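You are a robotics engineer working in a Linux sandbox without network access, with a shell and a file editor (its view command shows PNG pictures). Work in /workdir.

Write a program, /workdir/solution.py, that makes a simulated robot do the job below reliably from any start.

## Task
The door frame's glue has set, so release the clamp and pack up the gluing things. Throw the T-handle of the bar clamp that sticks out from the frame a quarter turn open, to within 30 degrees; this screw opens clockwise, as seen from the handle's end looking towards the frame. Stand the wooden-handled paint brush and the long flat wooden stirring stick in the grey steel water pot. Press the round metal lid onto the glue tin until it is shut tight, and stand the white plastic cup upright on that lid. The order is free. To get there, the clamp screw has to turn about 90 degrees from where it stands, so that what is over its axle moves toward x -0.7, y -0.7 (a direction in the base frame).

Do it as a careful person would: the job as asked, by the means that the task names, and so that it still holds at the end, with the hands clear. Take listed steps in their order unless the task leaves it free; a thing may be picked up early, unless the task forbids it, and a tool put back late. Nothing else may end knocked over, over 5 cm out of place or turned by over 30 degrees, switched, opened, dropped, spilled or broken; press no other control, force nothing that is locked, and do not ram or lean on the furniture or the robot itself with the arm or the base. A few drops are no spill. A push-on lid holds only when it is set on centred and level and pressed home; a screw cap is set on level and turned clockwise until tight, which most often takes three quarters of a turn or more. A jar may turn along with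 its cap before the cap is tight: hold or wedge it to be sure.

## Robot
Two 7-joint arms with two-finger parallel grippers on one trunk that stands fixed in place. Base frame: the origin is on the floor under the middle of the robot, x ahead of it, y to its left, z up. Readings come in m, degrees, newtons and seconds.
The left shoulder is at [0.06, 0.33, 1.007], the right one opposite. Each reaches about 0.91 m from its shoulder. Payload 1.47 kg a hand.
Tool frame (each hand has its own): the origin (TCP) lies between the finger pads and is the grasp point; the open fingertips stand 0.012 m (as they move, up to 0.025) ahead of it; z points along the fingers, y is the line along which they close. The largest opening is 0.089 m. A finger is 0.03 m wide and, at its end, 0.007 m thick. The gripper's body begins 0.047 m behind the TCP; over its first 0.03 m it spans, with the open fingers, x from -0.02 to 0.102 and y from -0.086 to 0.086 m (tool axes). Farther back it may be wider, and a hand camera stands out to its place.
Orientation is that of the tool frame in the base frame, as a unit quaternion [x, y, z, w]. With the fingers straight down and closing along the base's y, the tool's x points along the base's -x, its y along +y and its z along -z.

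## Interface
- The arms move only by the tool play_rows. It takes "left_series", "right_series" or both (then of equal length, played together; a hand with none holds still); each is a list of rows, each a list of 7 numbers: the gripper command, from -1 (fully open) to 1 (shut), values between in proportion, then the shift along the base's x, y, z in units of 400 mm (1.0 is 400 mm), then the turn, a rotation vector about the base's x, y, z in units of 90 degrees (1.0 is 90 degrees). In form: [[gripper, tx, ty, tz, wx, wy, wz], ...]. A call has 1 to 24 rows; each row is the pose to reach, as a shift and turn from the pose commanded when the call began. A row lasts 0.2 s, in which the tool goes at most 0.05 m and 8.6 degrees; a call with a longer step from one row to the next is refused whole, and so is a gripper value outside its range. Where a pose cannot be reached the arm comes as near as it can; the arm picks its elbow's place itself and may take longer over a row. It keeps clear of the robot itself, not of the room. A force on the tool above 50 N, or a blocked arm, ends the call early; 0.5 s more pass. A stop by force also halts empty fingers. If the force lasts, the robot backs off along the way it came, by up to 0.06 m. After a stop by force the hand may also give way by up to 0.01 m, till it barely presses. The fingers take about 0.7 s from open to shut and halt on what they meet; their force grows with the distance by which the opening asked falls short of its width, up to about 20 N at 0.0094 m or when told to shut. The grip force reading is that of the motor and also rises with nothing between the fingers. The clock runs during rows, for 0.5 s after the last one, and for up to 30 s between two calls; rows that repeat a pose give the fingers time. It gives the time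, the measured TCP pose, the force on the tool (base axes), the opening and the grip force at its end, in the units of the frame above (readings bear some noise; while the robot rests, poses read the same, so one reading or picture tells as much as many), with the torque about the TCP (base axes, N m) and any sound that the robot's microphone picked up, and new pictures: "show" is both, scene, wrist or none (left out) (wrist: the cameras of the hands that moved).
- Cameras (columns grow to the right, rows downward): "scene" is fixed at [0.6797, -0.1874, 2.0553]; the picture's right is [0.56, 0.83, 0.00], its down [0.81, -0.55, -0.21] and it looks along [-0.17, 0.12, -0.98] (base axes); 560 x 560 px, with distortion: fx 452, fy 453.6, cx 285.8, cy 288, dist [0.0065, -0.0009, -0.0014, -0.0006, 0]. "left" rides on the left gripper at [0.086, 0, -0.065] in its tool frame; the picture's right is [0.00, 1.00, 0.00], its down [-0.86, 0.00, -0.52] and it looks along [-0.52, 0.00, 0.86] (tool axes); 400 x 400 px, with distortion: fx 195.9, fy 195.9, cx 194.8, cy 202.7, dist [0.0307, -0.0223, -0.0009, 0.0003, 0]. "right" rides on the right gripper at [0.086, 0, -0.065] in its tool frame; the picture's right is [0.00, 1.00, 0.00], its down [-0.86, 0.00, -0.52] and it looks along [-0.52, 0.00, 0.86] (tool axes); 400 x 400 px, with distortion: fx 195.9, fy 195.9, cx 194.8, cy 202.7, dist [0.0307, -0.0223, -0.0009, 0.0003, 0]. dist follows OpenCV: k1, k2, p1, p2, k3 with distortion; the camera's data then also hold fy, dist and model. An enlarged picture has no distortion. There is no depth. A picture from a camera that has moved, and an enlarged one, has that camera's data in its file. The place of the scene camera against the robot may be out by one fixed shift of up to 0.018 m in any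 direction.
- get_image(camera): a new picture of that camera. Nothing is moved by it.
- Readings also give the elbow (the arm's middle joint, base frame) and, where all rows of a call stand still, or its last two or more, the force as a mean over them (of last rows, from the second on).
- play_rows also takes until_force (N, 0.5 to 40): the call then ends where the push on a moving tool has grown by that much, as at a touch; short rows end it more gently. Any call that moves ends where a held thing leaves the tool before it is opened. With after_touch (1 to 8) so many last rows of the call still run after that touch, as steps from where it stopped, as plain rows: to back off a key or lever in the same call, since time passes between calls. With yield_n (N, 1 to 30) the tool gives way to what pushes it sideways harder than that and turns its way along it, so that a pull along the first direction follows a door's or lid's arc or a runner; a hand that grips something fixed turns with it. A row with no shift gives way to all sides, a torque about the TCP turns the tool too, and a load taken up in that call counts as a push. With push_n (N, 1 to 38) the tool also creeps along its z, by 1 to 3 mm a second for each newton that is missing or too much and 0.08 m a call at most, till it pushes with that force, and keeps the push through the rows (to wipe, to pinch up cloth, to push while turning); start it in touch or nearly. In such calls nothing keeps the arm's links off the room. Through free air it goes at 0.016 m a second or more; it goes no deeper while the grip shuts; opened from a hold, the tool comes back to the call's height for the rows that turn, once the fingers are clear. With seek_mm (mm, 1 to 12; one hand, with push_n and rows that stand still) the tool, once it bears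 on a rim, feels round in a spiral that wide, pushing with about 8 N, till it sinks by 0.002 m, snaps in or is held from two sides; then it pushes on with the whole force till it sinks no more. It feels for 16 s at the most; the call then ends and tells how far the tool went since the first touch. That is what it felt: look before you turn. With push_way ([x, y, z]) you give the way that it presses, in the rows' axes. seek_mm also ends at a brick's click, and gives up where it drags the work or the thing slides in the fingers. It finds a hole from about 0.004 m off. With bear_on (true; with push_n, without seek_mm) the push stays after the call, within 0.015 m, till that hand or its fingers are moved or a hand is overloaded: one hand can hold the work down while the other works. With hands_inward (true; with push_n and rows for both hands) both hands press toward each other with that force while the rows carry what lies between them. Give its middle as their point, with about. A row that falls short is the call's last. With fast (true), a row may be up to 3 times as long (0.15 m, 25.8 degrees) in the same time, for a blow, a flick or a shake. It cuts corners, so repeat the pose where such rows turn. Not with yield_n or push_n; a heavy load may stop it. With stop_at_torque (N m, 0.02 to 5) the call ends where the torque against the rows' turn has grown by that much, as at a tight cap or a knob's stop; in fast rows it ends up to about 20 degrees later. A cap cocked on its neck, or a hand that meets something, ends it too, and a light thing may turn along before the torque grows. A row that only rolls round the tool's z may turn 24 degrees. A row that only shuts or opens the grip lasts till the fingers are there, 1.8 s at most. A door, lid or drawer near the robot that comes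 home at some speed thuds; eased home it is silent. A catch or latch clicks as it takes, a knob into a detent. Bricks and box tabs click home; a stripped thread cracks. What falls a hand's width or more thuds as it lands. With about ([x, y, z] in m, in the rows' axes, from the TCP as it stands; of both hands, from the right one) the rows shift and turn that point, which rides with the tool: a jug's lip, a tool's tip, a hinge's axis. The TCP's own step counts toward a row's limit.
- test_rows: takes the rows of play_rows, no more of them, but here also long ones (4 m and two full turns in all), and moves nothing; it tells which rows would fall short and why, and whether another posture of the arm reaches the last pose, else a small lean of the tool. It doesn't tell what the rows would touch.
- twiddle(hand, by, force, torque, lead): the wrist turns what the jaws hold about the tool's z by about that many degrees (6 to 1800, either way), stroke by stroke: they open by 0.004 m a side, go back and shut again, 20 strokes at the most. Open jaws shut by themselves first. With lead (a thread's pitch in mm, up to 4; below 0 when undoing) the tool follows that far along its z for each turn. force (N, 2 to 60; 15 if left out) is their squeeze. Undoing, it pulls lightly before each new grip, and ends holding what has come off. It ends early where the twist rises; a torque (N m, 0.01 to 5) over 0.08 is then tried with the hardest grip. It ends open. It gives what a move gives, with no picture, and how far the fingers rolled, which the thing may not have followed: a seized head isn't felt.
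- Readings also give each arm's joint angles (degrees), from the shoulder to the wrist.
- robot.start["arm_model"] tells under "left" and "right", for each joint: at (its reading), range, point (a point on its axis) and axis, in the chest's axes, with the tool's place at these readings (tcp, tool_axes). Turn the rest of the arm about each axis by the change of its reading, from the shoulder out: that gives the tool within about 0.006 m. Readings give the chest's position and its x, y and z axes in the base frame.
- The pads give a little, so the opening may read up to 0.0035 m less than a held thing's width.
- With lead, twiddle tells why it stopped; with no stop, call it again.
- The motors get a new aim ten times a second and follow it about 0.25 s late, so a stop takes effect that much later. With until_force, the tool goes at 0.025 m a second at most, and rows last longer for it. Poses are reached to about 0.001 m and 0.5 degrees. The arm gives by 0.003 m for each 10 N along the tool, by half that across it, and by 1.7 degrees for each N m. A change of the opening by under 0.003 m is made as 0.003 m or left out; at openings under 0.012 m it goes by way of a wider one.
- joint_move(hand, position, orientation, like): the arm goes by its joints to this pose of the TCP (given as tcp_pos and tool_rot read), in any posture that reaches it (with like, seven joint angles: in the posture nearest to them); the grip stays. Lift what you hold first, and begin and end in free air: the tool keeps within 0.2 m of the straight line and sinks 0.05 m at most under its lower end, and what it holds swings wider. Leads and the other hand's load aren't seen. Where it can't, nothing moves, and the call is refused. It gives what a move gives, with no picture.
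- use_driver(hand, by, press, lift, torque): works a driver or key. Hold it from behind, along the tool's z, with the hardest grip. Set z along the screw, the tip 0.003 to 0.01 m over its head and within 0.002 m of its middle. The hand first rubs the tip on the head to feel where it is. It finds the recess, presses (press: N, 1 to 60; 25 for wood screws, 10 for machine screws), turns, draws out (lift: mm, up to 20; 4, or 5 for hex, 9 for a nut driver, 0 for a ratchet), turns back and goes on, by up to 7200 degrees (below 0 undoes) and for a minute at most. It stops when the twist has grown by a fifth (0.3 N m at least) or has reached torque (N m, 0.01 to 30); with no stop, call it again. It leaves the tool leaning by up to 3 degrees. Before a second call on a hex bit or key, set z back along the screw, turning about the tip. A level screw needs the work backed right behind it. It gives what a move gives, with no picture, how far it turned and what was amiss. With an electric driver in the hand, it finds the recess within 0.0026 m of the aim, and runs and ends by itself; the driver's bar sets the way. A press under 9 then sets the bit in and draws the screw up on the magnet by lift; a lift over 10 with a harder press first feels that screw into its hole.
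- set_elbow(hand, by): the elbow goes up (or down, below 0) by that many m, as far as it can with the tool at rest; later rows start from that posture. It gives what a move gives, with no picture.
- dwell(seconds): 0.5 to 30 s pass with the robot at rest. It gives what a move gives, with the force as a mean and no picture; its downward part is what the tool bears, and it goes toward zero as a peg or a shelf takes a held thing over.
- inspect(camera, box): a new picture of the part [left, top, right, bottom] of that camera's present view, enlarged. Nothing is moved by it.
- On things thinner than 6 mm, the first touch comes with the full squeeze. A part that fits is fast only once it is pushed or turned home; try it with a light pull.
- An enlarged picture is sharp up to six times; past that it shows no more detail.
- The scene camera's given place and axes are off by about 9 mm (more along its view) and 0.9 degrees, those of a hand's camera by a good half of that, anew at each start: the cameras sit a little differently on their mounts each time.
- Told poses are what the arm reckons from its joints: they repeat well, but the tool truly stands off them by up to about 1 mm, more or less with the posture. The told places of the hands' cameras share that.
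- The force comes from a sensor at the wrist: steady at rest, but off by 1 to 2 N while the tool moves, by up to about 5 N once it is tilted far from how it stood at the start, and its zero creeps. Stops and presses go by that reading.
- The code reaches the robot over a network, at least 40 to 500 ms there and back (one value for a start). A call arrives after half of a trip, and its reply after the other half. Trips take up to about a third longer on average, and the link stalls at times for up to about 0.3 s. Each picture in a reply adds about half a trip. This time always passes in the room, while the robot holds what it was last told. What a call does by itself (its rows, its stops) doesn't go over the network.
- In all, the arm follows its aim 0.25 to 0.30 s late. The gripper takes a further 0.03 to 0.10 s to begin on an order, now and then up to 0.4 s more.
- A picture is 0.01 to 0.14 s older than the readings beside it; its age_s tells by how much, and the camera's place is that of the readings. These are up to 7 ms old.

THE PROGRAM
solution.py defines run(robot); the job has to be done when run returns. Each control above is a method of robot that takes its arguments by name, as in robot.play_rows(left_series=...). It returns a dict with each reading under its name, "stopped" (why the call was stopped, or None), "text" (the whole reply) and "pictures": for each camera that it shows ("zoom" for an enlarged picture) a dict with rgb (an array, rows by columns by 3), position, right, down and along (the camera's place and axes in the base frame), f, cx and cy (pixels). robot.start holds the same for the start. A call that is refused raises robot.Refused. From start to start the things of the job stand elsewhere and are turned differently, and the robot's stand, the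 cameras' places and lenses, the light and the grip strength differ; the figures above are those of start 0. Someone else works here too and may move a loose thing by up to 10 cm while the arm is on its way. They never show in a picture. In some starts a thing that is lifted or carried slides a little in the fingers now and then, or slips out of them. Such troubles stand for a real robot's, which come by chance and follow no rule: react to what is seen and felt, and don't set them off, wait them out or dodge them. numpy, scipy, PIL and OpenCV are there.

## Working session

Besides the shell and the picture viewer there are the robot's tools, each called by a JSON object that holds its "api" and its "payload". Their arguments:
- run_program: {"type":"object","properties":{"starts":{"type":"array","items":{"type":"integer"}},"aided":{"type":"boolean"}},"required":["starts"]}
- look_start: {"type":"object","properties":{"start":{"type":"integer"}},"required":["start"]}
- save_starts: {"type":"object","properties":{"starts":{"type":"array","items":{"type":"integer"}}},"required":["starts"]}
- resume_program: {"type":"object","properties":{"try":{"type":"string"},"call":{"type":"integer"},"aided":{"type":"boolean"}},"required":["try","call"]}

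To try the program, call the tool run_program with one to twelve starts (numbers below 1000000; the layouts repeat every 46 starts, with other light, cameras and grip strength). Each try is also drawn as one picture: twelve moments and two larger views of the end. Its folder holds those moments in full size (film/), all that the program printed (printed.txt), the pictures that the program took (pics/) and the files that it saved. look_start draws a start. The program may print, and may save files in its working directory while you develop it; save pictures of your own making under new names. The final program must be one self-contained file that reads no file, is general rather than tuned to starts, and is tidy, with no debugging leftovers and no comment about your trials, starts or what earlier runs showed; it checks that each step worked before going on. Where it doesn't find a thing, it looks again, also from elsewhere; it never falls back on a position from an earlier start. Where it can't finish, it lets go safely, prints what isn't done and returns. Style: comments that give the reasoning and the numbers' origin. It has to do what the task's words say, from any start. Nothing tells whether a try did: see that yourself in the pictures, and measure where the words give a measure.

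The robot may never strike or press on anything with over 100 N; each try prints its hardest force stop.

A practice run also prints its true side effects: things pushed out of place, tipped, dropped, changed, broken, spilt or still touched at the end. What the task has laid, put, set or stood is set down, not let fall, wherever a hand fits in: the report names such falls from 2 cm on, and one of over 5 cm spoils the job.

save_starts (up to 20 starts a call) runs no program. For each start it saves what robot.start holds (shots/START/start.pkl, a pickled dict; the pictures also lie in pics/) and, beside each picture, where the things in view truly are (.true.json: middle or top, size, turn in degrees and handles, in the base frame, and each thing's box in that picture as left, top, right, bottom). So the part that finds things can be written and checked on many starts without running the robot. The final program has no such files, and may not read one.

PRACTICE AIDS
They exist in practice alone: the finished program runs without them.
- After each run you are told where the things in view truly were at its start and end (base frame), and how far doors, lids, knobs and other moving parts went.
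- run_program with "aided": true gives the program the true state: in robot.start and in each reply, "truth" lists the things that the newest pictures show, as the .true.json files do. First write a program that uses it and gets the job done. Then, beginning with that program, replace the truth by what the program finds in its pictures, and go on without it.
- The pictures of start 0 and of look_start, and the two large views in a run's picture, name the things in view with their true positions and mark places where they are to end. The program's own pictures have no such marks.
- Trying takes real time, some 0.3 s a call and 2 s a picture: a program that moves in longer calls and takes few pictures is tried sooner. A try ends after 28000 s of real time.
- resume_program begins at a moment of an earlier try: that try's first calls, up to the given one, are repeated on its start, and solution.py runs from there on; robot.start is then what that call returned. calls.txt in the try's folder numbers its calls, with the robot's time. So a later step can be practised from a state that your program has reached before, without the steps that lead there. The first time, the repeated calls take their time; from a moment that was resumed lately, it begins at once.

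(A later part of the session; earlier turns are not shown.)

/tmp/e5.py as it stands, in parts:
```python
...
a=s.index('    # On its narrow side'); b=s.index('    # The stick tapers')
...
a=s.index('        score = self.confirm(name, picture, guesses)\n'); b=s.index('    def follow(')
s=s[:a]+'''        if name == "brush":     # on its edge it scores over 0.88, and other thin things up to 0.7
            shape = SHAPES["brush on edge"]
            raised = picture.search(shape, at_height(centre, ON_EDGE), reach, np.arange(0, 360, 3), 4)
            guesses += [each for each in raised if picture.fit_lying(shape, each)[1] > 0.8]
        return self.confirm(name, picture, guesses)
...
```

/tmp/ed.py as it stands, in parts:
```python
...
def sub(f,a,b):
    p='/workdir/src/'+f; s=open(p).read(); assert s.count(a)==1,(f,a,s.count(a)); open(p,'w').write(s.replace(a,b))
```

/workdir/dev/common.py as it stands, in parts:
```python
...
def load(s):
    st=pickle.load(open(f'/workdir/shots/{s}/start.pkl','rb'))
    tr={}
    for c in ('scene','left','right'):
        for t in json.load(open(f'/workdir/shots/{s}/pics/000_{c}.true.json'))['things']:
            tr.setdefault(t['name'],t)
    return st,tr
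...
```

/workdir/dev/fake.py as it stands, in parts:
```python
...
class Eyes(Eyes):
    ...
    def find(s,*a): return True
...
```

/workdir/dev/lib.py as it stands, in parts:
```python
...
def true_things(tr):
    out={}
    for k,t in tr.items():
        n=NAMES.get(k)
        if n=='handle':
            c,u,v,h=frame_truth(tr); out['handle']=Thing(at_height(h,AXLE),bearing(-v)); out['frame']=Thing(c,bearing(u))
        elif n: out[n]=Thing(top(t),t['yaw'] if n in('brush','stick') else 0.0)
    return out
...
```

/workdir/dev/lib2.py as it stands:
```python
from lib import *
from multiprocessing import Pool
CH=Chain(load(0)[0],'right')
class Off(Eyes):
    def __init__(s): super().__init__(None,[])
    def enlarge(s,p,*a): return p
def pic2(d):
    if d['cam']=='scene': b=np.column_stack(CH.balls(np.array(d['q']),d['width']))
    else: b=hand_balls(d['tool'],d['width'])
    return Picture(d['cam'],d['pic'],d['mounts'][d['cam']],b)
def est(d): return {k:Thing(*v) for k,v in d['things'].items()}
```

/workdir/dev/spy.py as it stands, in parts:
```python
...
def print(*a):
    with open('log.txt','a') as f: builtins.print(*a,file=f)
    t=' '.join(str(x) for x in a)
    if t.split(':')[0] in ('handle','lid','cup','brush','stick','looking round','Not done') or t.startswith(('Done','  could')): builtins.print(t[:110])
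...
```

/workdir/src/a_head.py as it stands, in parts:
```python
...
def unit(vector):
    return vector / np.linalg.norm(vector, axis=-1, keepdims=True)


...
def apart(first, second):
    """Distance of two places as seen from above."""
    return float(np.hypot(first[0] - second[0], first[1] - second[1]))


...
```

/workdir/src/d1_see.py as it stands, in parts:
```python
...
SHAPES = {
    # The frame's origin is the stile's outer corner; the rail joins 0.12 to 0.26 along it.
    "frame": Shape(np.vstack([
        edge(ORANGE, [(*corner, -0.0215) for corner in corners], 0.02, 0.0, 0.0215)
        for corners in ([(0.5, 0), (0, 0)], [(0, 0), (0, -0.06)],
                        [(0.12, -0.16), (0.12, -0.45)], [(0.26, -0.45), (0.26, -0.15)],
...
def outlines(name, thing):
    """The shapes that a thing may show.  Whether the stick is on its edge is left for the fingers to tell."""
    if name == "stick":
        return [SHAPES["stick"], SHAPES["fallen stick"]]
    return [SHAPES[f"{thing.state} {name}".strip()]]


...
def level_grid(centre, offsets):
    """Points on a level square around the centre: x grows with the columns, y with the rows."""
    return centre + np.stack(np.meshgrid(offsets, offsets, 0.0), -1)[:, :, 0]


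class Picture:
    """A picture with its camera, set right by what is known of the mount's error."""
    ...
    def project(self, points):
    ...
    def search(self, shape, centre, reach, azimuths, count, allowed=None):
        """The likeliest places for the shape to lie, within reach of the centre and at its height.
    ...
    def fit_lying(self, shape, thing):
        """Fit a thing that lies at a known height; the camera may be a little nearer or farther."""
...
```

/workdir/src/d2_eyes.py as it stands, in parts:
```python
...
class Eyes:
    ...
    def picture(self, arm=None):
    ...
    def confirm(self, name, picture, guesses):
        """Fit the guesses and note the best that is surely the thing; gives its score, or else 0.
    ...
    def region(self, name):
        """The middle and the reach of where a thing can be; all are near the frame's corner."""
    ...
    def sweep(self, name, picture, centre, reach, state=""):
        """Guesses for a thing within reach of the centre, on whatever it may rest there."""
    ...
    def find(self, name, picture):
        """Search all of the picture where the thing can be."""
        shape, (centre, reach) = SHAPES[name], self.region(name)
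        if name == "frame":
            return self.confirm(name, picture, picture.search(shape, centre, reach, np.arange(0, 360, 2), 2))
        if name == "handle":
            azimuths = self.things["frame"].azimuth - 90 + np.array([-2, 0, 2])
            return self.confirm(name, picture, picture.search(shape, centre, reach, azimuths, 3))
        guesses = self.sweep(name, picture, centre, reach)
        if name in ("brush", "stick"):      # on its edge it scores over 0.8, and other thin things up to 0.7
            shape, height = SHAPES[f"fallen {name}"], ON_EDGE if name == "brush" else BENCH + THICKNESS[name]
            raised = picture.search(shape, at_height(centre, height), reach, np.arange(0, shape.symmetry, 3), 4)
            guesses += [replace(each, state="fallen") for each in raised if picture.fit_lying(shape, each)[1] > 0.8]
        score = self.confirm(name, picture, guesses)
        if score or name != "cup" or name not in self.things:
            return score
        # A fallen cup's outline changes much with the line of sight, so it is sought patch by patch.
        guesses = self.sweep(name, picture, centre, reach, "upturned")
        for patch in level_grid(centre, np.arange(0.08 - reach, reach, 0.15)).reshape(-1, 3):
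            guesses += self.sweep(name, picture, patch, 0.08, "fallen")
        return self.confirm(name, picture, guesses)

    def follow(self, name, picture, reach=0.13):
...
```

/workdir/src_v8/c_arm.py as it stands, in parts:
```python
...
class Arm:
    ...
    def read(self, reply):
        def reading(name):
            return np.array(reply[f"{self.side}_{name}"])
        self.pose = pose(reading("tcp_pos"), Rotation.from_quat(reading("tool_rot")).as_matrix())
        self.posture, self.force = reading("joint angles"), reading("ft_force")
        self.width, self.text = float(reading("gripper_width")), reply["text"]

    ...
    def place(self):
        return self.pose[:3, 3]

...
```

```bash
cd /workdir; cat dev/all.sh; cat dev/t24.py; (OMP_NUM_THREADS=1 timeout 560 bash dev/all.sh >/tmp/all.out 2>&1; tail -50 /tmp/fall.txt | cut -c1-160)
```

```text
export OMP_NUM_THREADS=1 OPENBLAS_NUM_THREADS=1
(python3 dev/fake.py $(seq 0 2 45) > /tmp/f0.txt &  python3 dev/fake.py $(seq 1 2 45) > /tmp/f1.txt; wait); sort -n /tmp/f0.txt /tmp/f1.txt | sed 's/0\.0\([,)]\)/0\1/g; s/r://g; s/,)/)/g' > /tmp/fall.txt
from t20 import *
import time
for d,L,ns in (('033_start1018',1018,('205_scene','211_right','213_right','215_right','222_right','226_right','272_scene')),('033_start1014',1014,('190_scene','192_right','196_right','201_right','206_right'))):
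    for n in ns:
        e=Off(); e.things=true_things(load(L%46)[1]); p=loadp(d,n,0.089); t=time.time(); s=e.find('cup',p); c=e.things['cup']
        print(d,n,'%.1fs'%(time.time()-t),round(s,2),c.place,round(c.azimuth),c.fallen,'follow',round(e.follow('cup',p),2))
def one(s):
    st,tr=load(s); e=Off(); e.things=true_things(tr); true=e.things['cup']; out=[]; sh=SHAPES['fallen cup']; centre,reach=e.region('cup')
    for cam in('scene','right'):
        p=Picture(cam,st['pictures'][cam],np.zeros(6))
        for patch in level_grid(centre, np.arange(0.08 - reach, reach, 0.15)).reshape(-1, 3):
            for g in e.sweep('cup',p,sh,CUP_AXIS,patch,0.08):
                x,sc=p.fit_lying(sh,g)
                if sc>0.45 and apart(x.place,true.place)>0.08: out.append((s,cam,x.place.round(2),round(sc,2)))
    return out
with Pool(2) as P_:
    for o in P_.map(one,range(46)):
        for r in o: print(*r)
0 ok 7s 2190 2.0(30,-15,90) 1.0(0,80,0) 0.1(0,80,0) 0.4(0.03) 0.3(0,160,0) 0.0(160) 0.9(20,35,0) brush 1.1(1,-0.06,30) 0.5(100) stick 1.0(-1,-0.07,30) 0.5(100)
1 ok 7s 2248 0.9(30,0,-90) 0.7(0,20,15) 0.3(0,20,15) 0.6(0.03) 0.3(0,140,0) 0.0(140) 0.9(20,35,0) brush 1.4(1,-0.06,15) 0.7(100) stick 3.8(-1,-0.07,0) 0.9(100)
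2 ok 6s 1807 0.6(30,0,90) 0.3(0,320,0) 0.0(0,320,0) 0.8(0.03) 0.3(0,100,0) 0.0(100) 1.1(20,35,0) brush 0.9(1,-0.06,30) 0.8(280) stick 1.6(-1,-0.07,30) 1.2(280)
3 ok 7s 1812 0.6(30,0,90) 0.3(0,320,0) 0.0(0,320,0) 0.8(0.03) 0.3(0,100,0) 0.1(100) 0.9(20,35,0) brush 0.8(1,-0.06,30) 0.5(340) stick 2.0(1,-0.07,15) 0.6(340)
4 ok 11s 2325 2.0(30,-15,90) 0.8(0,0,15) 0.3(0,0,15) 0.5(0.03) 0.3(0,320,0) 0.0(320) 1.0(40,35,0) DRAG-stick 4.1(7,-90,30) brush 2.9(1,-0.06,15) 0.6(80) stick 2
5 ok 11s 2190 1.6(10,15,-90) 0.5(0,20,0) 0.0(0,20,0) 0.5(0.03) 0.3(0,140,0) 0.0(140) 2.1(0,45,0) DRAG-stick 3.6(7,-90,30) brush 2.3(1,-0.06,30) 0.6(240) stick 2
6 ok 12s 2047 2.0(30,-15,90) 0.7(0,20,15) 0.3(0,20,15) 0.6(0.03) 0.3(0,320,0) 0.0(320) 0.9(20,35,0) DRAG-stick 3.9(11,75,30) brush 3.8(1,-0.06,15) 0.5(280) stic
7 ok 17s 2493 2.1(30,-15,90) 0.7(0,20,15) 0.3(0,20,15) 0.6(0.03) 0.3(0,140,0) 0.0(140) 2.0(0,45,0) DRAG-stick 12.3(1,-75,45) brush 3.1(1,-0.06,15) 1.5(120) DRAG
8 ok 8s 2298 2.0(30,-15,90) 0.7(0,20,15) 0.3(0,20,15) 0.6(0.03) 0.3(0,320,0) 0.0(320) 0.9(0,35,0) RELAY brush 7.9(-1,-0.04,55) 2.3 brush 1.3(1,-0.06,15) 0.4(300
9 ok 10s 2232 0.9(30,0,-90) 0.7(0,20,15) 0.3(0,20,15) 0.6(0.03) 0.3(0,140,0) 0.0(140) 0.9(0,35,0) DRAG-stick 7.1(0,105,15) brush 0.8(1,-0.06,30) 0.4(240) stick 
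10 ok 7s 1818 0.5(30,0,-90) 0.3(0,320,0) 0.0(0,320,0) 1.0(0.03) 0.7(0,100,15) 0.7(80) 1.0(200,35,0) brush 0.7(1,-0.06,30) 0.5(200) stick 0.7(1,-0.07,30) 0.5(200
11 ok 6s 2211 1.6(10,15,-90) 0.4(0,20,0) 0.0(0,20,0) 0.5(0.03) 0.3(0,140,0) 0.0(140) 1.3(0,35,0) brush 2.3(1,-0.06,15) 1.3(120) stick 2.8(1,-0.07,0) 1.3(105)
12 ok 8s 2340 2.1(30,-15,90) 0.7(0,20,15) 0.3(0,20,15) 0.6(0.03) 0.3(0,140,0) 0.0(140) 1.0(40,35,0) RELAY brush 3.7(-1,-0.06,30) 2.0 brush 1.3(1,-0.06,15) 0.5(2
13 ok 7s 1895 0.6(30,0,90) 0.3(0,320,0) 0.0(0,320,0) 1.0(0.03) 0.3(0,80,0) 0.1(60) 0.9(20,35,0) brush 3.7(1,-0.04,0) 1.4(20) stick 0.9(1,-0.07,30) 0.5(20)
14 ok 6s 2145 1.7(30,15,-90) 0.7(0,20,15) 0.3(0,20,15) 0.6(0.03) 0.3(0,340,0) 0.0(340) 0.9(20,35,0) brush 1.7(1,-0.06,45) 0.5(280) stick 1.8(-1,-0.07,45) 0.7(28
15 ok 7s 2006 1.8(30,0,-90) 0.3(0,320,0) 0.5(0,0,0) 1.0(0.03) 0.3(0,120,0) 0.1(120) 0.9(40,35,0) brush 1.5(1,-0.06,45) 0.7(0) stick 2.3(1,-0.07,45) 0.6(0)
16 ok 9s 2149 0.9(30,0,-90) 0.7(0,20,15) 0.3(0,20,15) 0.6(0.03) 0.3(0,140,0) 0.0(140) 1.4(0,35,0) DRAG-stick 9.0(12,-75,30) brush 2.4(1,-0.04,15) 0.6(220) stick
17 ok 6s 2073 2.0(30,-15,90) 0.8(0,340,15) 0.3(0,340,15) 0.5(0.03) 0.3(0,340,0) 0.0(340) 1.4(0,35,0) brush 2.6(1,-0.06,30) 0.6(260) stick 3.0(-1,-0.07,0) 0.7(26
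18 ok 6s 1903 0.5(30,0,-90) 0.3(0,340,0) 0.0(0,340,0) 0.8(0.03) 0.3(0,100,0) 0.0(100) 1.0(240,35,0) brush 2.2(1,-0.04,30) 0.8(260) stick 0.8(-1,-0.07,30) 0.4(26
19 ok 6s 2034 2.0(30,-15,90) 0.7(0,20,15) 0.3(0,20,15) 0.6(0.03) 0.3(0,140,0) 0.0(140) 2.3(0,45,0) brush 4.3(1,-0.04,0) 1.6(260) stick 1.6(-1,-0.07,30) 0.8(260)
20 ok 8s 2529 2.1(30,-15,90) 0.7(0,0,15) 0.3(0,0,15) 0.5(0.03) 0.3(0,320,0) 0.0(320) 0.9(0,35,0) RELAY brush 1.7(-1,-0.06,30) 1.1 brush 1.2(1,-0.06,30) 0.7(100)
21 ok 6s 1980 2.0(30,-15,90) 0.7(0,20,15) 0.3(0,20,15) 0.6(0.03) 0.3(0,320,0) 0.0(320) 1.2(40,20,0) brush 2.7(1,-0.04,15) 0.4(300) stick 1.3(-1,-0.07,30) 0.6(30
22 ok 8s 2409 0.9(30,0,-90) 0.7(0,20,15) 0.3(0,20,15) 0.6(0.03) 0.3(0,140,0) 0.0(140) 2.0(0,45,-30) RELAY brush 3.1(-1,-0.06,30) 2.4 brush 1.6(1,-0.06,30) 0.8(2
23 ok 6s 2149 0.9(30,0,-90) 0.7(0,20,15) 0.3(0,20,15) 0.6(0.03) 0.3(0,140,0) 0.0(140) 1.0(0,35,0) brush 2.8(1,-0.06,15) 0.9(280) stick 1.2(-1,-0.07,30) 0.4(280)
24 ok 10s 2449 2.0(30,-15,90) 0.4(0,20,0) 0.0(0,20,0) 0.5(0.03) 0.3(0,140,0) 0.0(140) 1.0(20,35,0) brush 1.9(1,-0.06,30) 0.4(60) RELAY stick 3.5(-1,-0.07,0) 1.3
25 ok 6s 1979 0.6(30,0,-90) 0.2(0,320,0) 0.0(0,320,0) 0.9(0.03) 0.3(0,80,0) 0.0(80) 0.9(0,35,0) brush 2.2(1,-0.06,30) 0.7(280) stick 1.4(-1,-0.07,45) 0.8(280)
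26 ok 6s 2125 2.0(30,-15,90) 0.9(0,0,0) 0.1(0,0,0) 0.6(0.03) 0.3(0,340,0) 0.0(340) 0.9(0,35,0) brush 3.0(1,-0.04,15) 0.5(100) stick 1.0(-1,-0.07,30) 0.5(100)
27 ok 6s 2183 0.9(30,0,-90) 0.7(0,20,15) 0.3(0,20,15) 0.6(0.03) 0.3(0,140,0) 0.0(140) 0.9(0,35,0) brush 4.5(1,-0.06,0) 1.6(280) stick 3.0(1,-0.04,15) 0.6(280)
28 ok 11s 2112 2.1(30,-15,90) 0.9(0,0,0) 0.1(0,0,0) 0.6(0.03) 0.3(0,320,0) 0.0(320) 0.9(20,35,0) DRAG-stick 2.7(7,90,30) brush 0.8(1,-0.06,30) 0.5(280) stick 1.
29 ok 6s 1978 2.1(30,-15,90) 0.8(0,340,15) 0.3(0,340,15) 0.5(0.03) 0.3(0,340,0) 0.0(340) 1.8(0,45,0) brush 3.3(1,-0.06,0) 1.4(260) stick 2.6(-1,-0.07,0) 0.6(260
30 ok 7s 2155 2.0(30,-15,90) 0.4(0,20,0) 0.0(0,20,0) 0.5(0.03) 0.3(0,160,0) 0.0(160) 0.9(0,35,0) brush 1.9(1,-0.06,15) 0.3(120) stick 2.4(-1,-0.07,0) 0.9(120)
31 ok 11s 2269 2.0(30,-15,90) 0.8(0,340,15) 0.3(0,340,15) 0.5(0.03) 0.3(0,340,0) 0.0(340) 1.0(20,35,0) DRAG-stick 2.4(9,-105,30) brush 0.8(1,-0.06,30) 0.4(100) 
32 ok 11s 2381 2.1(30,-15,90) 0.7(0,20,15) 0.3(0,20,15) 0.6(0.03) 0.4(0,320,0) 0.0(320) 1.2(0,35,0) DRAG-stick 4.5(5,90,30) brush 1.2(1,-0.06,30) 0.6(140) stick
33 ok 6s 2206 2.0(30,-15,90) 0.7(0,20,15) 0.3(0,20,15) 0.6(0.03) 0.3(0,340,0) 0.0(340) 1.0(0,35,0) brush 1.6(1,-0.06,15) 0.7(120) stick 2.2(-1,-0.04,15) 0.9(120
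34 ok 8s 2369 0.6(30,0,-90) 0.5(0,320,0) 0.0(0,320,0) 0.8(0.03) 0.3(0,80,0) 0.0(80) 0.9(20,35,0) RELAY brush 7.7(-1,-0.04,55) 2.2 brush 0.8(1,-0.06,30) 0.4(0) s
35 ok 6s 2092 2.0(30,-15,90) 0.4(0,20,0) 0.0(0,20,0) 0.5(0.03) 0.3(0,140,0) 0.0(140) 0.9(0,35,0) brush 1.0(1,-0.06,30) 0.4(320) stick 3.1(-1,-0.07,0) 1.2(305)
36 ok 11s 2200 2.0(30,-15,90) 0.7(0,20,15) 0.3(0,20,15) 0.6(0.03) 0.3(0,340,0) 0.0(340) 0.9(20,35,0) DRAG-stick 5.0(3,-90,30) brush 0.7(1,-0.06,30) 0.3(120) sti
37 ok 6s 2190 2.0(30,-15,90) 0.7(0,20,15) 0.3(0,20,15) 0.8(0.03) 0.3(0,140,0) 0.0(140) 1.1(40,35,0) brush 2.9(1,-0.06,15) 0.6(60) stick 3.3(-1,-0.07,0) 0.8(60)
38 ok 6s 1934 2.1(30,-15,90) 0.8(0,340,15) 0.3(0,340,15) 0.5(0.03) 0.3(0,320,0) 0.0(320) 1.8(80,45,0) brush 1.3(1,-0.06,15) 0.5(280) stick 1.6(1,-0.07,30) 0.9(2
39 ok 6s 2135 2.0(30,-15,90) 0.4(0,20,0) 0.0(0,20,0) 0.5(0.03) 0.3(0,140,0) 0.0(140) 0.9(0,35,0) brush 1.1(1,-0.06,30) 0.5(300) stick 1.8(-1,-0.07,15) 0.5(300)
40 ok 9s 2351 2.0(30,-15,90) 0.7(0,20,15) 0.3(0,20,15) 0.6(0.03) 0.3(0,320,0) 0.0(320) 0.9(20,35,0) RELAY brush 1.7(-1,-0.06,30) 1.0 brush 1.1(1,-0.06,30) 0.4(3
41 ok 6s 1995 2.0(30,-15,90) 1.0(0,0,0) 0.1(0,0,0) 0.6(0.03) 0.3(0,340,0) 0.0(340) 0.9(20,35,0) brush 0.9(1,-0.06,30) 0.4(280) stick 2.6(-1,-0.04,15) 0.6(280)
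42 ok 7s 2159 0.9(30,0,-90) 0.7(0,20,15) 0.3(0,20,15) 0.6(0.03) 0.3(0,140,0) 0.0(140) 1.1(0,35,0) brush 3.9(1,-0.06,0) 1.6(240) stick 2.6(-1,-0.07,0) 0.6(240)
43 ok 6s 1912 2.1(30,-15,90) 1.0(0,0,0) 0.1(0,0,0) 0.6(0.03) 0.3(0,340,0) 0.0(340) 0.9(0,35,0) brush 1.6(1,-0.04,15) 0.3(260) stick 2.2(-1,-0.07,0) 0.7(260)
44 ok 7s 2009 2.1(30,-15,90) 0.7(0,20,15) 0.3(0,20,15) 0.6(0.03) 0.3(0,320,0) 0.0(320) 1.0(0,35,0) brush 2.4(1,-0.06,15) 0.5(300) stick 1.4(1,-0.07,30) 0.8(285)
45 ok 6s 2068 2.1(30,-15,90) 0.7(0,20,15) 0.3(0,20,15) 0.6(0.03) 0.3(0,140,0) 0.0(140) 1.1(0,35,0) brush 4.3(1,-0.04,0) 1.3(260) stick 1.1(1,-0.07,30) 0.5(260)
```

```bash
cd /workdir; cat > dev/t25.py <<'E'
from t20 import *
def one(s):
    st,tr=load(s); e=Off(); e.things=true_things(tr); true=e.things['cup']; out=[]; centre,reach=e.region('cup')
    for cam in('scene','right'):
        p=Picture(cam,st['pictures'][cam],np.zeros(6))
        gs=e.sweep('cup',p,centre,reach,'upturned')
        for patch in level_grid(centre, np.arange(0.08 - reach, reach, 0.15)).reshape(-1, 3):
            gs+=e.sweep('cup',p,patch,0.08,'fallen')
        for g in gs:
            if apart(g.place,e.things['pot'].place)<=0.05: continue
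            sh=outlines('cup',g)[0]; x,sc=p.fit_lying(sh,g)
            if sc>sh.sure-0.15: out.append((s,cam,g.state,x.place.round(2),round(sc,2),'sure',sh.sure,'from cup %.2f'%apart(x.place,true.place),'tin %.2f'%apart(x.place,e.things['tin'].place),'lid %.2f'%apart(x.place,e.things['lid'].place)))
    return out
with Pool(2) as P_:
    for o in P_.map(one,range(46)):
        for r in o: print(*r)
E
cd dev; OMP_NUM_THREADS=1 timeout 560 python3 t25.py > /tmp/t25.txt; wc -l /tmp/t25.txt; sort -k8 -n -r /tmp/t25.txt | head -40; cat ../src/d1_see.py | sed -n 1,140p
```

```text
167 /tmp/t25.txt
40 right fallen [ 0.8  -0.18  0.83] 0.96 sure 0.7 from cup 0.01 tin 0.27 lid 0.16
40 right fallen [ 0.8  -0.18  0.83] 0.96 sure 0.7 from cup 0.01 tin 0.27 lid 0.16
27 right fallen [ 0.84 -0.24  0.83] 0.96 sure 0.7 from cup 0.01 tin 0.27 lid 0.19
22 right fallen [ 0.89 -0.3   0.83] 0.96 sure 0.7 from cup 0.01 tin 0.39 lid 0.26
37 right fallen [ 0.84 -0.22  0.83] 0.95 sure 0.7 from cup 0.01 tin 0.40 lid 0.22
37 right fallen [ 0.84 -0.22  0.83] 0.95 sure 0.7 from cup 0.01 tin 0.40 lid 0.22
37 right fallen [ 0.84 -0.22  0.83] 0.95 sure 0.7 from cup 0.01 tin 0.40 lid 0.22
27 right fallen [ 0.84 -0.24  0.83] 0.95 sure 0.7 from cup 0.01 tin 0.27 lid 0.19
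27 right fallen [ 0.84 -0.24  0.83] 0.95 sure 0.7 from cup 0.01 tin 0.27 lid 0.19
27 right fallen [ 0.84 -0.24  0.83] 0.95 sure 0.7 from cup 0.01 tin 0.27 lid 0.19
20 right fallen [ 0.86 -0.3   0.83] 0.95 sure 0.7 from cup 0.02 tin 0.33 lid 0.29
19 right fallen [ 0.92 -0.31  0.83] 0.95 sure 0.7 from cup 0.01 tin 0.47 lid 0.34
11 right fallen [ 0.88 -0.35  0.83] 0.95 sure 0.7 from cup 0.01 tin 0.35 lid 0.28
7 right fallen [ 0.9  -0.29  0.83] 0.94 sure 0.7 from cup 0.00 tin 0.40 lid 0.31
37 right fallen [ 0.84 -0.22  0.83] 0.94 sure 0.7 from cup 0.01 tin 0.40 lid 0.22
31 right fallen [ 0.83 -0.22  0.83] 0.93 sure 0.7 from cup 0.01 tin 0.30 lid 0.21
28 right fallen [ 0.8  -0.19  0.83] 0.93 sure 0.7 from cup 0.01 tin 0.23 lid 0.17
24 right fallen [ 0.84 -0.3   0.83] 0.93 sure 0.7 from cup 0.01 tin 0.34 lid 0.27
12 right fallen [ 0.8  -0.18  0.83] 0.93 sure 0.7 from cup 0.01 tin 0.34 lid 0.16
33 right fallen [ 0.86 -0.28  0.83] 0.92 sure 0.7 from cup 0.02 tin 0.39 lid 0.27
32 right fallen [ 0.8  -0.19  0.83] 0.92 sure 0.7 from cup 0.01 tin 0.18 lid 0.17
31 right fallen [ 0.83 -0.22  0.83] 0.92 sure 0.7 from cup 0.01 tin 0.30 lid 0.21
31 right fallen [ 0.83 -0.22  0.83] 0.92 sure 0.7 from cup 0.01 tin 0.29 lid 0.21
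29 right fallen [ 0.89 -0.3   0.83] 0.92 sure 0.7 from cup 0.01 tin 0.36 lid 0.31
23 right fallen [ 0.87 -0.28  0.83] 0.92 sure 0.7 from cup 0.00 tin 0.33 lid 0.24
16 right fallen [ 0.88 -0.34  0.83] 0.92 sure 0.7 from cup 0.01 tin 0.25 lid 0.29
42 right fallen [ 0.89 -0.27  0.83] 0.91 sure 0.7 from cup 0.01 tin 0.37 lid 0.24
42 right fallen [ 0.89 -0.27  0.83] 0.91 sure 0.7 from cup 0.01 tin 0.37 lid 0.24
35 right fallen [ 0.82 -0.3   0.83] 0.91 sure 0.7 from cup 0.00 tin 0.33 lid 0.27
32 right fallen [ 0.8  -0.19  0.83] 0.91 sure 0.7 from cup 0.01 tin 0.18 lid 0.17
31 right fallen [ 0.83 -0.22  0.83] 0.91 sure 0.7 from cup 0.01 tin 0.29 lid 0.21
28 right fallen [ 0.8  -0.19  0.83] 0.91 sure 0.7 from cup 0.01 tin 0.23 lid 0.17
23 right fallen [ 0.87 -0.28  0.83] 0.91 sure 0.7 from cup 0.00 tin 0.33 lid 0.24
12 right fallen [ 0.8  -0.18  0.83] 0.91 sure 0.7 from cup 0.01 tin 0.34 lid 0.16
5 right fallen [ 0.93 -0.36  0.83] 0.9 sure 0.7 from cup 0.02 tin 0.42 lid 0.33
44 right fallen [ 0.8  -0.19  0.83] 0.9 sure 0.7 from cup 0.01 tin 0.33 lid 0.17
34 right fallen [ 0.44 -0.72  0.83] 0.9 sure 0.7 from cup 0.00 tin 0.21 lid 0.14
45 right fallen [ 0.86 -0.31  0.83] 0.89 sure 0.7 from cup 0.01 tin 0.43 lid 0.30
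39 right fallen [ 0.81 -0.32  0.83] 0.89 sure 0.7 from cup 0.00 tin 0.35 lid 0.27
17 right fallen [ 0.9  -0.32  0.83] 0.89 sure 0.7 from cup 0.02 tin 0.39 lid 0.33


# ------------------------------------------------------------------- finding shapes in pictures

# Pictures are read as three logarithmic tones: lightness, red over green, and green over blue.
# Steps in these do not change with a camera's brightness or colour cast.  Each kind of edge is
# the weights that make a clear step from outside to inside count 1; EITHER ignores the sign.
LIGHTER, DARKER, WOOD, ORANGE, WHITE, EITHER = range(6)
KINDS = np.array([[5, 0, 0], [-5, 0, 0], [2, 5, 4], [0, 10, 1], [2, -8, 0], [4, 10, 8]], np.float32)


def strength(kind, step):
    return np.sqrt(step ** 2 @ KINDS[kind] ** 2) if kind == EITHER else step @ KINDS[kind]


def edge(kind, corners, spacing, radius=0.0, half_height=0.0):
    """Pieces of an edge through the corners (x, y, z), which has the inside on its left.

    A rounded edge is given by its axis and radius, an upright side by its middle and half height.
    Each row holds a piece's place, direction, kind, radius and half height.
    """
    corners = np.array(corners, float)
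    run = np.concatenate([[0.0], np.cumsum(np.linalg.norm(np.diff(corners, axis=0), axis=1))])
    cuts = np.linspace(0.0, run[-1], max(round(run[-1] / spacing), 1) + 1)
    ends = np.column_stack([np.interp(cuts, run, column) for column in corners.T])
    return np.hstack([(ends[1:] + ends[:-1]) / 2, unit(np.diff(ends, axis=0)),
                      np.tile([kind, radius, half_height], (len(ends) - 1, 1))])


def ring(kind, radius, count=48):
    return edge(kind, [radius * flat(azimuth) for azimuth in range(0, 361, 2)], 2 * np.pi * radius / count)


def mirrored(*edges):
    """The edges together with their mirror images in the thing's long axis."""
    half = np.vstack(edges)
    return np.vstack([half, half * [1, -1, 1, -1, 1, -1, 1, 1, 1]])


def lying_cup():
    """The cup's sides along x, and the discs of its base and its rim, which are 0.03 and 0.039 in radius."""
    def short(x, y, way):
        return (np.array([x, y, 0.0]) + np.outer([-0.001, 0.001], way)) @ turn([0, CUP_SLOPE, 0])
    sides = [edge(WHITE, short(x, 0, [-1, 0, 0]), 1, 0.0354 + 0.12 * x) for x in np.linspace(-0.032, 0.032, 10)]
    discs = [edge(WHITE, short(0.038 * end, share * radius, [0, end, 0]), 1, 0.0, radius * np.sqrt(1 - share ** 2))
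             for end, radius in ((-1, 0.03), (1, 0.039)) for share in np.linspace(0.1, 0.8, 5)]
    return mirrored(*sides, *discs)


@dataclass
class Shape:
    """A thing's outline in its own frame, as pieces of edges."""
    pieces: np.ndarray
    cell: float             # of the grid on which it is searched for
    symmetry: float         # it looks the same after a turn by this angle; 0 for a round thing
    sure: float             # a fit in which this share of the outline is seen is the thing
    shade: tuple = ()       # a kind of step, an inner and an outer circle (radius, height), and its limits there
    shown: float = 0.6      # with less than this share in view, the hidden rest counts against it
    slope: float = 0.0      # its upright sides lean back by this angle

    @property
    def kinds(self):
        return self.pieces[:, 6].astype(int)

    @property
    def extent(self):
        return np.hypot(self.pieces[:, 0], self.pieces[:, 1]).max() + self.pieces[:, 7].max()

    def seen_from(self, eye):
        """The points of the outline as it appears from there, and their outward normals."""
        points, tangents, (radius, half_height) = self.pieces[:, :3], self.pieces[:, 3:6], self.pieces[:, 7:].T
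        normals, up = np.cross(tangents, eye - points), turn([0, -self.slope, 0]) @ UP
        radius = radius * (1 + 0.5 * radius ** 2 / np.sum(normals ** 2, 1))     # from close by it looks thicker
        normals = unit(normals)
        return points + radius[:, None] * normals + np.outer(half_height * np.sign(normals @ up), up), normals


# The outlines' sizes are read off rectified, enlarged pictures of the things.
SHAPES = {
    # The frame's origin is the stile's outer corner; the rail joins 0.12 to 0.26 along it.
    "frame": Shape(np.vstack([
        edge(ORANGE, [(*corner, -0.0215) for corner in corners], 0.02, 0.0, 0.0215)
        for corners in ([(0.5, 0), (0, 0)], [(0, 0), (0, -0.06)],
                        [(0.12, -0.16), (0.12, -0.45)], [(0.26, -0.45), (0.26, -0.15)],
                        [(0.28, -STILE_WIDTH), (0.5, -STILE_WIDTH)])]), 0.008, 360, 0.4),
    # The handle's origin is its hub: cross bar, its end, hub, the hub's two faces, screw.
    "handle": Shape(mirrored(
        edge(EITHER, [(0, 0.016, 0), (0, 0.073, 0)], 0.005, BAR_RADIUS),
        edge(EITHER, [(0, 0.073, 0), (0, 0.016, 0)], 0.005, BAR_RADIUS),
        edge(EITHER, [(0.004, BAR_HALF, 0), (-0.004, BAR_HALF, 0)], 0.002, 0.0, 0.004),
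        edge(EITHER, [(0.018, 0, 0), (0.009, 0, 0)], 0.004, 0.011),
        edge(EITHER, [(-0.009, 0, 0), (-0.018, 0, 0)], 0.004, 0.011),
        edge(EITHER, [(-0.018, 0.007, 0), (-0.018, 0, 0)], 0.003, 0.0, 0.009),
        edge(EITHER, [(0.068, 0, 0), (0.024, 0, 0)], 0.008, 0.0055)), 0.0025, 360, 0.6),
    # Round things differ in the size of their rims, and in how light they are inside.
    "lid": Shape(np.vstack([ring(EITHER, LID_RADIUS), ring(DARKER, 0.045)]), 0.002, 0, 0.55,
                 (LIGHTER, (0.03, 0), (0.05, 0), -2.0, 2.5)),
    "tin": Shape(np.vstack([ring(DARKER, 0.048), ring(LIGHTER, 0.0595, 24)]), 0.002, 0, 0.55,
                 (DARKER, (0.035, 0), (0.05, 0), 1.5, np.inf)),
    "cup": Shape(np.vstack([ring(DARKER, 0.0373), ring(LIGHTER, 0.039)]), 0.002, 0, 0.52,
                 (LIGHTER, (0.036, 0), (0.065, 0), -0.25, np.inf)),
    "pot": Shape(ring(DARKER, 0.0347), 0.0015, 0, 0.7, (DARKER, (0.028, 0), (0.055, 0), -0.5, np.inf)),
    # Wooden blocks have much the same outline as a fallen cup, but stand out by 1.3 at most, and it by 1.9.
    "fallen cup": Shape(lying_cup(), 0.003, 360, 0.7, (WHITE, (0.015, 0.03), (0.085, 0), 1.5, np.inf), 0.7, CUP_SLOPE),
    "upturned cup": Shape(ring(LIGHTER, 0.0316), 0.002, 0, 0.7, (WHITE, (0.015, 0), (0.085, 0), 1.5, np.inf)),
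    # The brush: handle, the ferrule's two ends and its side, bristles.
    "brush": Shape(mirrored(
        edge(WOOD, [(x, y, -0.0085) for x, y in (
            (0.015, 0.0185), (0.003, 0.0168), (-0.012, 0.0113), (-0.022, 0.0066), (-0.032, 0.0045), (-0.042, 0.005),
            (-0.057, 0.0073), (-0.08, 0.0098), (-0.094, 0.009), (-0.105, 0.0055), (-0.109, 0.0))], 0.006, 0.006),
        edge(ORANGE, [(0.015, 0, -0.001), (0.015, 0.02, -0.001)], 0.006),
        edge(DARKER, [(0.052, 0.022, -0.001), (0.052, 0, -0.001)], 0.006),
        edge(EITHER, [(0.052, 0.0195, -0.0085), (0.016, 0.0195, -0.0085)], 0.009, 0.006),
        edge(DARKER, [(0.106, 0.0215, -0.0085), (0.056, 0.021, -0.0085)], 0.01, 0.005)), 0.003, 360, 0.55),
    # On its narrow side the brush slopes by 6 degrees, to rest on its handle's end: bristles, handle
    # from the shoulder back, and the ferrule's two ends on top, which tell it from the stick.
    "fallen brush": Shape(mirrored(
        edge(DARKER, [(x, 0, 0.108 * x - 0.026) for x in (0.104, 0.056)], 0.006, 0.008, 0.02),
        *(edge(WOOD, [(x, 0, 0.108 * x - 0.026) for x in ends], 0.009, 0.0065, half_height) for ends, half_height in (
            ((0.012, 0.0), 0.015), ((0.0, -0.018), 0.009), ((-0.018, -0.06), 0.005), ((-0.06, -0.096), 0.009))),
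        edge(ORANGE, [(0.015, 0, -0.0005), (0.015, 0.005, -0.0005)], 0.001),
        edge(DARKER, [(0.051, 0.005, 0.0035), (0.051, 0, 0.0035)], 0.001)), 0.003, 360, 0.6),
    # The stick tapers to a point.  Its sides may be lit or in shade, so their upper half is counted.
    "stick": Shape(mirrored(
        edge(WOOD, [(0.149, 0.001, -0.002), (0.144, 0.005, -0.002), (0.112, 0.0092, -0.002)], 0.005, 0.0, 0.002),
        edge(WOOD, [(0.112, 0.0092, -0.002), (-0.147, 0.0104, -0.002)], 0.009, 0.0, 0.002),
        edge(WOOD, [(-0.15, 0.006, -0.002), (-0.15, 0, -0.002)], 0.002, 0.0, 0.002)), 0.003, 180, 0.7),
    # On its edge it rises above its origin, which stays where its face would be.
    "fallen stick": Shape(mirrored(
        edge(WOOD, [(0.147, 0.004, 0.0025), (0.12, 0.004, 0.0025)], 0.009, 0.0, 0.006),
        edge(WOOD, [(0.12, 0.004, 0.0025), (-0.147, 0.004, 0.0025)], 0.009, 0.0, 0.0095)), 0.003, 180, 0.7)}


def outlines(name, thing):
    """The shapes that a thing may show.  Whether the stick is on its edge is left for the fingers to tell."""
    if name == "stick":
        return [SHAPES["stick"], SHAPES["fallen stick"]]
    return [SHAPES[f"{thing.state} {name}".strip()]]
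```

```bash
cd /workdir; python3 - <<'E'
import re
for l in open('/tmp/t25.txt'):
    m=re.search(r'\] ([\d.]+) sure [\d.]+ from cup ([\d.]+)',l)
    if float(m[2])>0.05 or ' scene ' in l or 'upturned' in l: print(l.strip())
E
cat > dev/t26.py <<'E'
from t20 import *
def one(s):
    st,tr=load(s); out=[]
    for cam in('scene','right','left'):
        e=Off(); e.things=true_things(tr); true=e.things['cup']
        p=Picture(cam,st['pictures'][cam],np.zeros(6)); sc=e.find('cup',p); c=e.things['cup']
        if sc and (c.state or apart(c.place,true.place)>0.05): out.append((s,cam,c.state,round(sc,2),round(apart(c.place,true.place),3),'view angle %.0f'%np.degrees(np.arccos(unit(p.eye-true.place)[2])),'dist %.2f'%np.linalg.norm(p.eye-true.place)))
    return out
with Pool(2) as P_:
    for o in P_.map(one,range(46)):
        for r in o: print(*r)
E
cd dev; OMP_NUM_THREADS=1 timeout 500 python3 t26.py
```

```text
0 right upturned [ 0.71 -0.17  0.88] 0.68 sure 0.7 from cup 0.06 tin 0.16 lid 0.10
2 right upturned [ 0.47 -0.82  0.88] 0.57 sure 0.7 from cup 0.06 tin 0.36 lid 0.24
5 right fallen [ 0.97 -0.37  0.83] 0.67 sure 0.7 from cup 0.06 tin 0.46 lid 0.37
5 right fallen [ 0.97 -0.37  0.83] 0.68 sure 0.7 from cup 0.06 tin 0.46 lid 0.37
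6 right upturned [ 0.72 -0.18  0.88] 0.56 sure 0.7 from cup 0.06 tin 0.19 lid 0.11
6 right fallen [ 0.52 -0.26  0.98] 0.59 sure 0.7 from cup 0.28 tin 0.05 lid 0.23
7 scene upturned [ 0.89 -0.27  0.88] 0.59 sure 0.7 from cup 0.02 tin 0.39 lid 0.29
8 right fallen [ 0.56 -0.27  0.98] 0.56 sure 0.7 from cup 0.22 tin 0.06 lid 0.21
12 right fallen [ 0.67 -0.29  0.83] 0.56 sure 0.7 from cup 0.17 tin 0.21 lid 0.20
14 scene fallen [ 0.7  -0.06  0.88] 0.56 sure 0.7 from cup 0.14 tin 0.18 lid 0.01
14 right upturned [ 0.73 -0.15  0.88] 0.65 sure 0.7 from cup 0.08 tin 0.16 lid 0.11
14 right fallen [ 0.77 -0.24  0.83] 0.6 sure 0.7 from cup 0.10 tin 0.21 lid 0.20
14 right fallen [ 0.72 -0.27  0.83] 0.58 sure 0.7 from cup 0.15 tin 0.18 lid 0.22
15 scene fallen [ 0.53 -0.36  0.88] 0.58 sure 0.7 from cup 0.15 tin 0.18 lid 0.02
16 right fallen [ 0.67 -0.32  0.98] 0.56 sure 0.7 from cup 0.21 tin 0.04 lid 0.20
17 right fallen [ 0.95 -0.32  0.83] 0.63 sure 0.7 from cup 0.06 tin 0.44 lid 0.37
17 right fallen [ 0.95 -0.32  0.83] 0.63 sure 0.7 from cup 0.06 tin 0.43 lid 0.37
19 right upturned [ 0.96 -0.54  0.88] 0.62 sure 0.7 from cup 0.24 tin 0.60 lid 0.54
24 right upturned [ 0.84 -0.71  0.88] 0.65 sure 0.7 from cup 0.42 tin 0.57 lid 0.63
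27 right upturned [ 0.63 -0.23  1.02] 0.56 sure 0.7 from cup 0.20 tin 0.06 lid 0.13
28 right upturned [ 0.9  -0.77  0.88] 0.55 sure 0.7 from cup 0.59 tin 0.67 lid 0.73
33 scene upturned [ 0.85 -0.27  0.88] 0.55 sure 0.7 from cup 0.03 tin 0.38 lid 0.26
33 scene fallen [ 0.55 -0.71  0.83] 0.68 sure 0.7 from cup 0.53 tin 0.55 lid 0.64
33 right upturned [ 0.87 -0.79  0.88] 0.66 sure 0.7 from cup 0.51 tin 0.73 lid 0.74
38 right upturned [ 0.73 -0.23  0.88] 0.67 sure 0.7 from cup 0.04 tin 0.18 lid 0.16
38 right upturned [ 0.73 -0.23  0.88] 0.64 sure 0.7 from cup 0.04 tin 0.18 lid 0.16
38 right upturned [ 0.73 -0.24  0.88] 0.57 sure 0.7 from cup 0.03 tin 0.18 lid 0.17
40 scene upturned [ 0.61 -0.42  0.88] 0.55 sure 0.7 from cup 0.29 tin 0.24 lid 0.34
41 right upturned [ 0.73 -0.2   0.88] 0.67 sure 0.7 from cup 0.08 tin 0.16 lid 0.13
0 right fallen 0.83 0.011 view angle 55 dist 0.64
1 right fallen 0.76 0.008 view angle 58 dist 0.67
5 right fallen 0.91 0.018 view angle 61 dist 0.68
6 right fallen 0.83 0.012 view angle 60 dist 0.61
7 right fallen 0.94 0.001 view angle 60 dist 0.77
8 left upturned 0.75 0.294 view angle 59 dist 0.68
9 right fallen 0.84 0.005 view angle 61 dist 0.73
10 right  0.53 0.344 view angle 40 dist 0.48
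11 right fallen 0.94 0.008 view angle 61 dist 0.76
12 right fallen 0.91 0.009 view angle 57 dist 0.63
14 right fallen 0.76 0.011 view angle 61 dist 0.64
16 right fallen 0.94 0.005 view angle 60 dist 0.76
17 right fallen 0.89 0.017 view angle 63 dist 0.66
19 right fallen 0.95 0.013 view angle 60 dist 0.78
20 right fallen 0.96 0.019 view angle 56 dist 0.71
22 right fallen 0.96 0.007 view angle 62 dist 0.75
23 right fallen 0.92 0.004 view angle 60 dist 0.74
24 right fallen 0.92 0.008 view angle 61 dist 0.69
27 right fallen 0.95 0.011 view angle 55 dist 0.70
27 left upturned 0.73 0.32 view angle 65 dist 0.66
28 right fallen 0.93 0.015 view angle 55 dist 0.59
29 right fallen 0.92 0.01 view angle 59 dist 0.78
30 right fallen 0.87 0.005 view angle 56 dist 0.60
31 right fallen 0.92 0.01 view angle 59 dist 0.70
32 right fallen 0.88 0.009 view angle 54 dist 0.69
33 scene  0.59 0.441 view angle 28 dist 1.29
33 right fallen 0.93 0.015 view angle 64 dist 0.71
34 right fallen 0.92 0.001 view angle 52 dist 0.64
35 right fallen 0.91 0.002 view angle 60 dist 0.68
36 right fallen 0.81 0.016 view angle 58 dist 0.61
36 left upturned 0.84 0.384 view angle 58 dist 0.61
37 right fallen 0.95 0.008 view angle 59 dist 0.71
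39 right fallen 0.9 0.003 view angle 53 dist 0.64
40 right fallen 0.96 0.013 view angle 53 dist 0.65
41 right fallen 0.85 0.012 view angle 57 dist 0.67
42 right fallen 0.91 0.012 view angle 63 dist 0.67
43 right fallen 0.76 0.004 view angle 62 dist 0.64
44 right fallen 0.87 0.008 view angle 61 dist 0.63
45 right fallen 0.9 0.011 view angle 63 dist 0.66
```

```bash
cd /workdir; python3 - <<'E'
exec(open('/tmp/ed.py').read())
sub('src/d2_eyes.py','''            guesses += self.sweep(name, picture, patch, 0.08, "fallen")
        return self.confirm(name, picture, guesses)''','''            guesses += self.sweep(name, picture, patch, 0.08, "fallen")
        # Seen at a slant of 50 degrees or more, a standing cup has the same outline.
        return self.confirm(name, picture, [each for each in guesses if unit(picture.eye - each.place)[2] > 0.72])''')
E
cat /tmp/ed.py; cat dev/t20.py | head -40; cd dev; OMP_NUM_THREADS=1 timeout 500 python3 t26.py
```

```text
import re
def sub(f,a,b):
    p='/workdir/src/'+f; s=open(p).read(); assert s.count(a)==1,(f,a,s.count(a)); open(p,'w').write(s.replace(a,b))
from lib2 import *
import json
def loadp(d,n,width=0.042):
    j=json.load(open('/workdir/runs/%s/pics/%s.json'%(d,n))); j['rgb']=cv2.imread('/workdir/runs/%s/pics/%s.png'%(d,n))[...,::-1]
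    for k in ('position','right','down','along'): j[k]=np.array(j[k])
    cam=pose(j['position'],np.column_stack([j['right'],j['down'],j['along']]))
    m=pose(CAMERA_PLACE,np.column_stack([[0,1,0],unit(np.array([-0.856,0,-0.518])),unit(np.array([-0.518,0,0.856]))]))
    return Picture('right',j,np.zeros(6),hand_balls(cam@np.linalg.inv(m),width) if 'right' in n else NO_LOAD)
if __name__=='__main__':
    true=Thing(np.array([0.732,-0.517,0.808]),39.0)
    for n in ('274_right','276_right','286_right','350_right'):
        p=loadp('032_start1011',n); e=Off(); e.things['stick']=true
        s=e.follow('stick',p); th=e.things['stick']; print(n,round(s,2),((th.place-true.place)@true.along*1000).round(1))
        for sh in outlines('stick',true):
            a,sc=p.fit_lying(sh,true); b,sb=p.fit_stick(sh,true); print('   lying',round(sc,2),((a.place-true.place)@true.along*1000).round(1),'stick',round(sb,2),((b.place-true.place)@true.along*1000).round(1))
        thing=p.fit_lying(SHAPES['stick'],true)[0]; runs=np.arange(-0.3,0.3,0.002); line=thing.place+np.outer(runs,thing.along)
        l,m,r=p.tones_at(np.array([line+a*thing.across for a in (0.02,0,-0.02)]))
        for nm,w in (('L',strength(WOOD,m-l)),('R',strength(WOOD,m-r))): print('  ',nm,''.join('?' if np.isnan(x) else str(int(np.clip(x,0,0.99)*10)) for x in w[::3]))
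0 right fallen 0.83 0.011 view angle 55 dist 0.64
1 right fallen 0.76 0.008 view angle 58 dist 0.67
5 right fallen 0.91 0.018 view angle 61 dist 0.68
6 right fallen 0.83 0.012 view angle 60 dist 0.61
7 right fallen 0.94 0.001 view angle 60 dist 0.77
8 left upturned 0.75 0.294 view angle 59 dist 0.68
9 right fallen 0.84 0.005 view angle 61 dist 0.73
10 right  0.53 0.344 view angle 40 dist 0.48
11 right fallen 0.94 0.008 view angle 61 dist 0.76
12 right fallen 0.91 0.009 view angle 57 dist 0.63
14 right fallen 0.76 0.011 view angle 61 dist 0.64
16 right fallen 0.94 0.005 view angle 60 dist 0.76
17 right fallen 0.89 0.017 view angle 63 dist 0.66
19 right fallen 0.95 0.013 view angle 60 dist 0.78
20 right fallen 0.96 0.019 view angle 56 dist 0.71
22 right fallen 0.96 0.007 view angle 62 dist 0.75
23 right fallen 0.92 0.004 view angle 60 dist 0.74
24 right fallen 0.92 0.008 view angle 61 dist 0.69
27 right fallen 0.95 0.011 view angle 55 dist 0.70
27 left upturned 0.73 0.32 view angle 65 dist 0.66
28 right fallen 0.93 0.015 view angle 55 dist 0.59
29 right fallen 0.92 0.01 view angle 59 dist 0.78
30 right fallen 0.87 0.005 view angle 56 dist 0.60
31 right fallen 0.92 0.01 view angle 59 dist 0.70
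32 right fallen 0.88 0.009 view angle 54 dist 0.69
33 scene  0.59 0.441 view angle 28 dist 1.29
33 right fallen 0.93 0.015 view angle 64 dist 0.71
34 right fallen 0.92 0.001 view angle 52 dist 0.64
35 right fallen 0.91 0.002 view angle 60 dist 0.68
36 right fallen 0.81 0.016 view angle 58 dist 0.61
36 left upturned 0.84 0.384 view angle 58 dist 0.61
37 right fallen 0.95 0.008 view angle 59 dist 0.71
39 right fallen 0.9 0.003 view angle 53 dist 0.64
40 right fallen 0.96 0.013 view angle 53 dist 0.65
41 right fallen 0.85 0.012 view angle 57 dist 0.67
42 right fallen 0.91 0.012 view angle 63 dist 0.67
43 right fallen 0.76 0.004 view angle 62 dist 0.64
44 right fallen 0.87 0.008 view angle 61 dist 0.63
45 right fallen 0.9 0.011 view angle 63 dist 0.66Traceback (most recent call last):
  File "<stdin>", line 2, in <module>
  File "<string>", line 3, in sub
FileNotFoundError: [Errno 2] No such file or directory: '/workdir/src/src/d2_eyes.py'
```

```bash
cd /workdir; python3 - <<'E'
exec(open('/tmp/ed.py').read())
sub('d2_eyes.py','''            guesses += self.sweep(name, picture, patch, 0.08, "fallen")
        return self.confirm(name, picture, guesses)''','''            guesses += self.sweep(name, picture, patch, 0.08, "fallen")
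        # Seen at a slant of 50 degrees or more, a standing cup has the same outline.
        return self.confirm(name, picture, [each for each in guesses if unit(picture.eye - each.place)[2] > 0.72])''')
E
grep -n "slant of 50" src/d2_eyes.py; head -20 dev/lib2.py; cd dev; OMP_NUM_THREADS=1 timeout 500 python3 t26.py
```

```text
127:        # Seen at a slant of 50 degrees or more, a standing cup has the same outline.
from lib import *
from multiprocessing import Pool
CH=Chain(load(0)[0],'right')
class Off(Eyes):
    def __init__(s): super().__init__(None,[])
    def enlarge(s,p,*a): return p
def pic2(d):
    if d['cam']=='scene': b=np.column_stack(CH.balls(np.array(d['q']),d['width']))
    else: b=hand_balls(d['tool'],d['width'])
    return Picture(d['cam'],d['pic'],d['mounts'][d['cam']],b)
def est(d): return {k:Thing(*v) for k,v in d['things'].items()}
10 right  0.53 0.344 view angle 40 dist 0.48
33 scene  0.59 0.441 view angle 28 dist 1.29
```

```bash
cd /workdir/dev; cat > t27.py <<'E'
from t20 import *
st,tr=load(33); e=Off(); e.things=true_things(tr); true=e.things['cup']; print(true.place, e.things['pot'].place, e.things['tin'].place)
p=Picture('scene',st['pictures']['scene'],np.zeros(6)); centre,reach=e.region('cup')
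for g in e.sweep('cup',p,centre,reach):
    t,s=p.fit_lying(SHAPES['cup'],g); print(t.place.round(3),round(s,2),p.project(t.place[None]).round())
print(p.fit_lying(SHAPES['cup'],true))
import cv2
cv2.imwrite('/workdir/viz/a.png',cv2.resize(st['pictures']['scene']['rgb'][...,::-1],None,fx=1.5,fy=1.5))
E
OMP_NUM_THREADS=1 python3 t27.py
```

```text
[ 0.87  -0.284  0.875] [ 0.498 -0.46   0.895] [ 0.478 -0.173  0.938]
[ 0.874 -0.285  0.875] 0.58 [[448. 200.]]
[ 0.502 -0.47   0.875] 0.0 [[471. 347.]]
[ 0.848 -0.276  0.875] 0.35 [[442. 207.]]
[ 0.819 -0.338  0.875] 0.31 [[460. 224.]]
[ 0.653 -0.091  0.918] 0.22 [[361. 245.]]
[ 0.592 -0.02   0.918] 0.21 [[328. 257.]]
[ 0.456 -0.134  1.017] 0.55 [[358. 318.]]
[ 0.465 -0.149  1.017] 0.0 [[366. 316.]]
(Thing(place=array([ 0.874, -0.285,  0.875]), azimuth=0.0, state=''), np.float64(0.5826931855576275))
```

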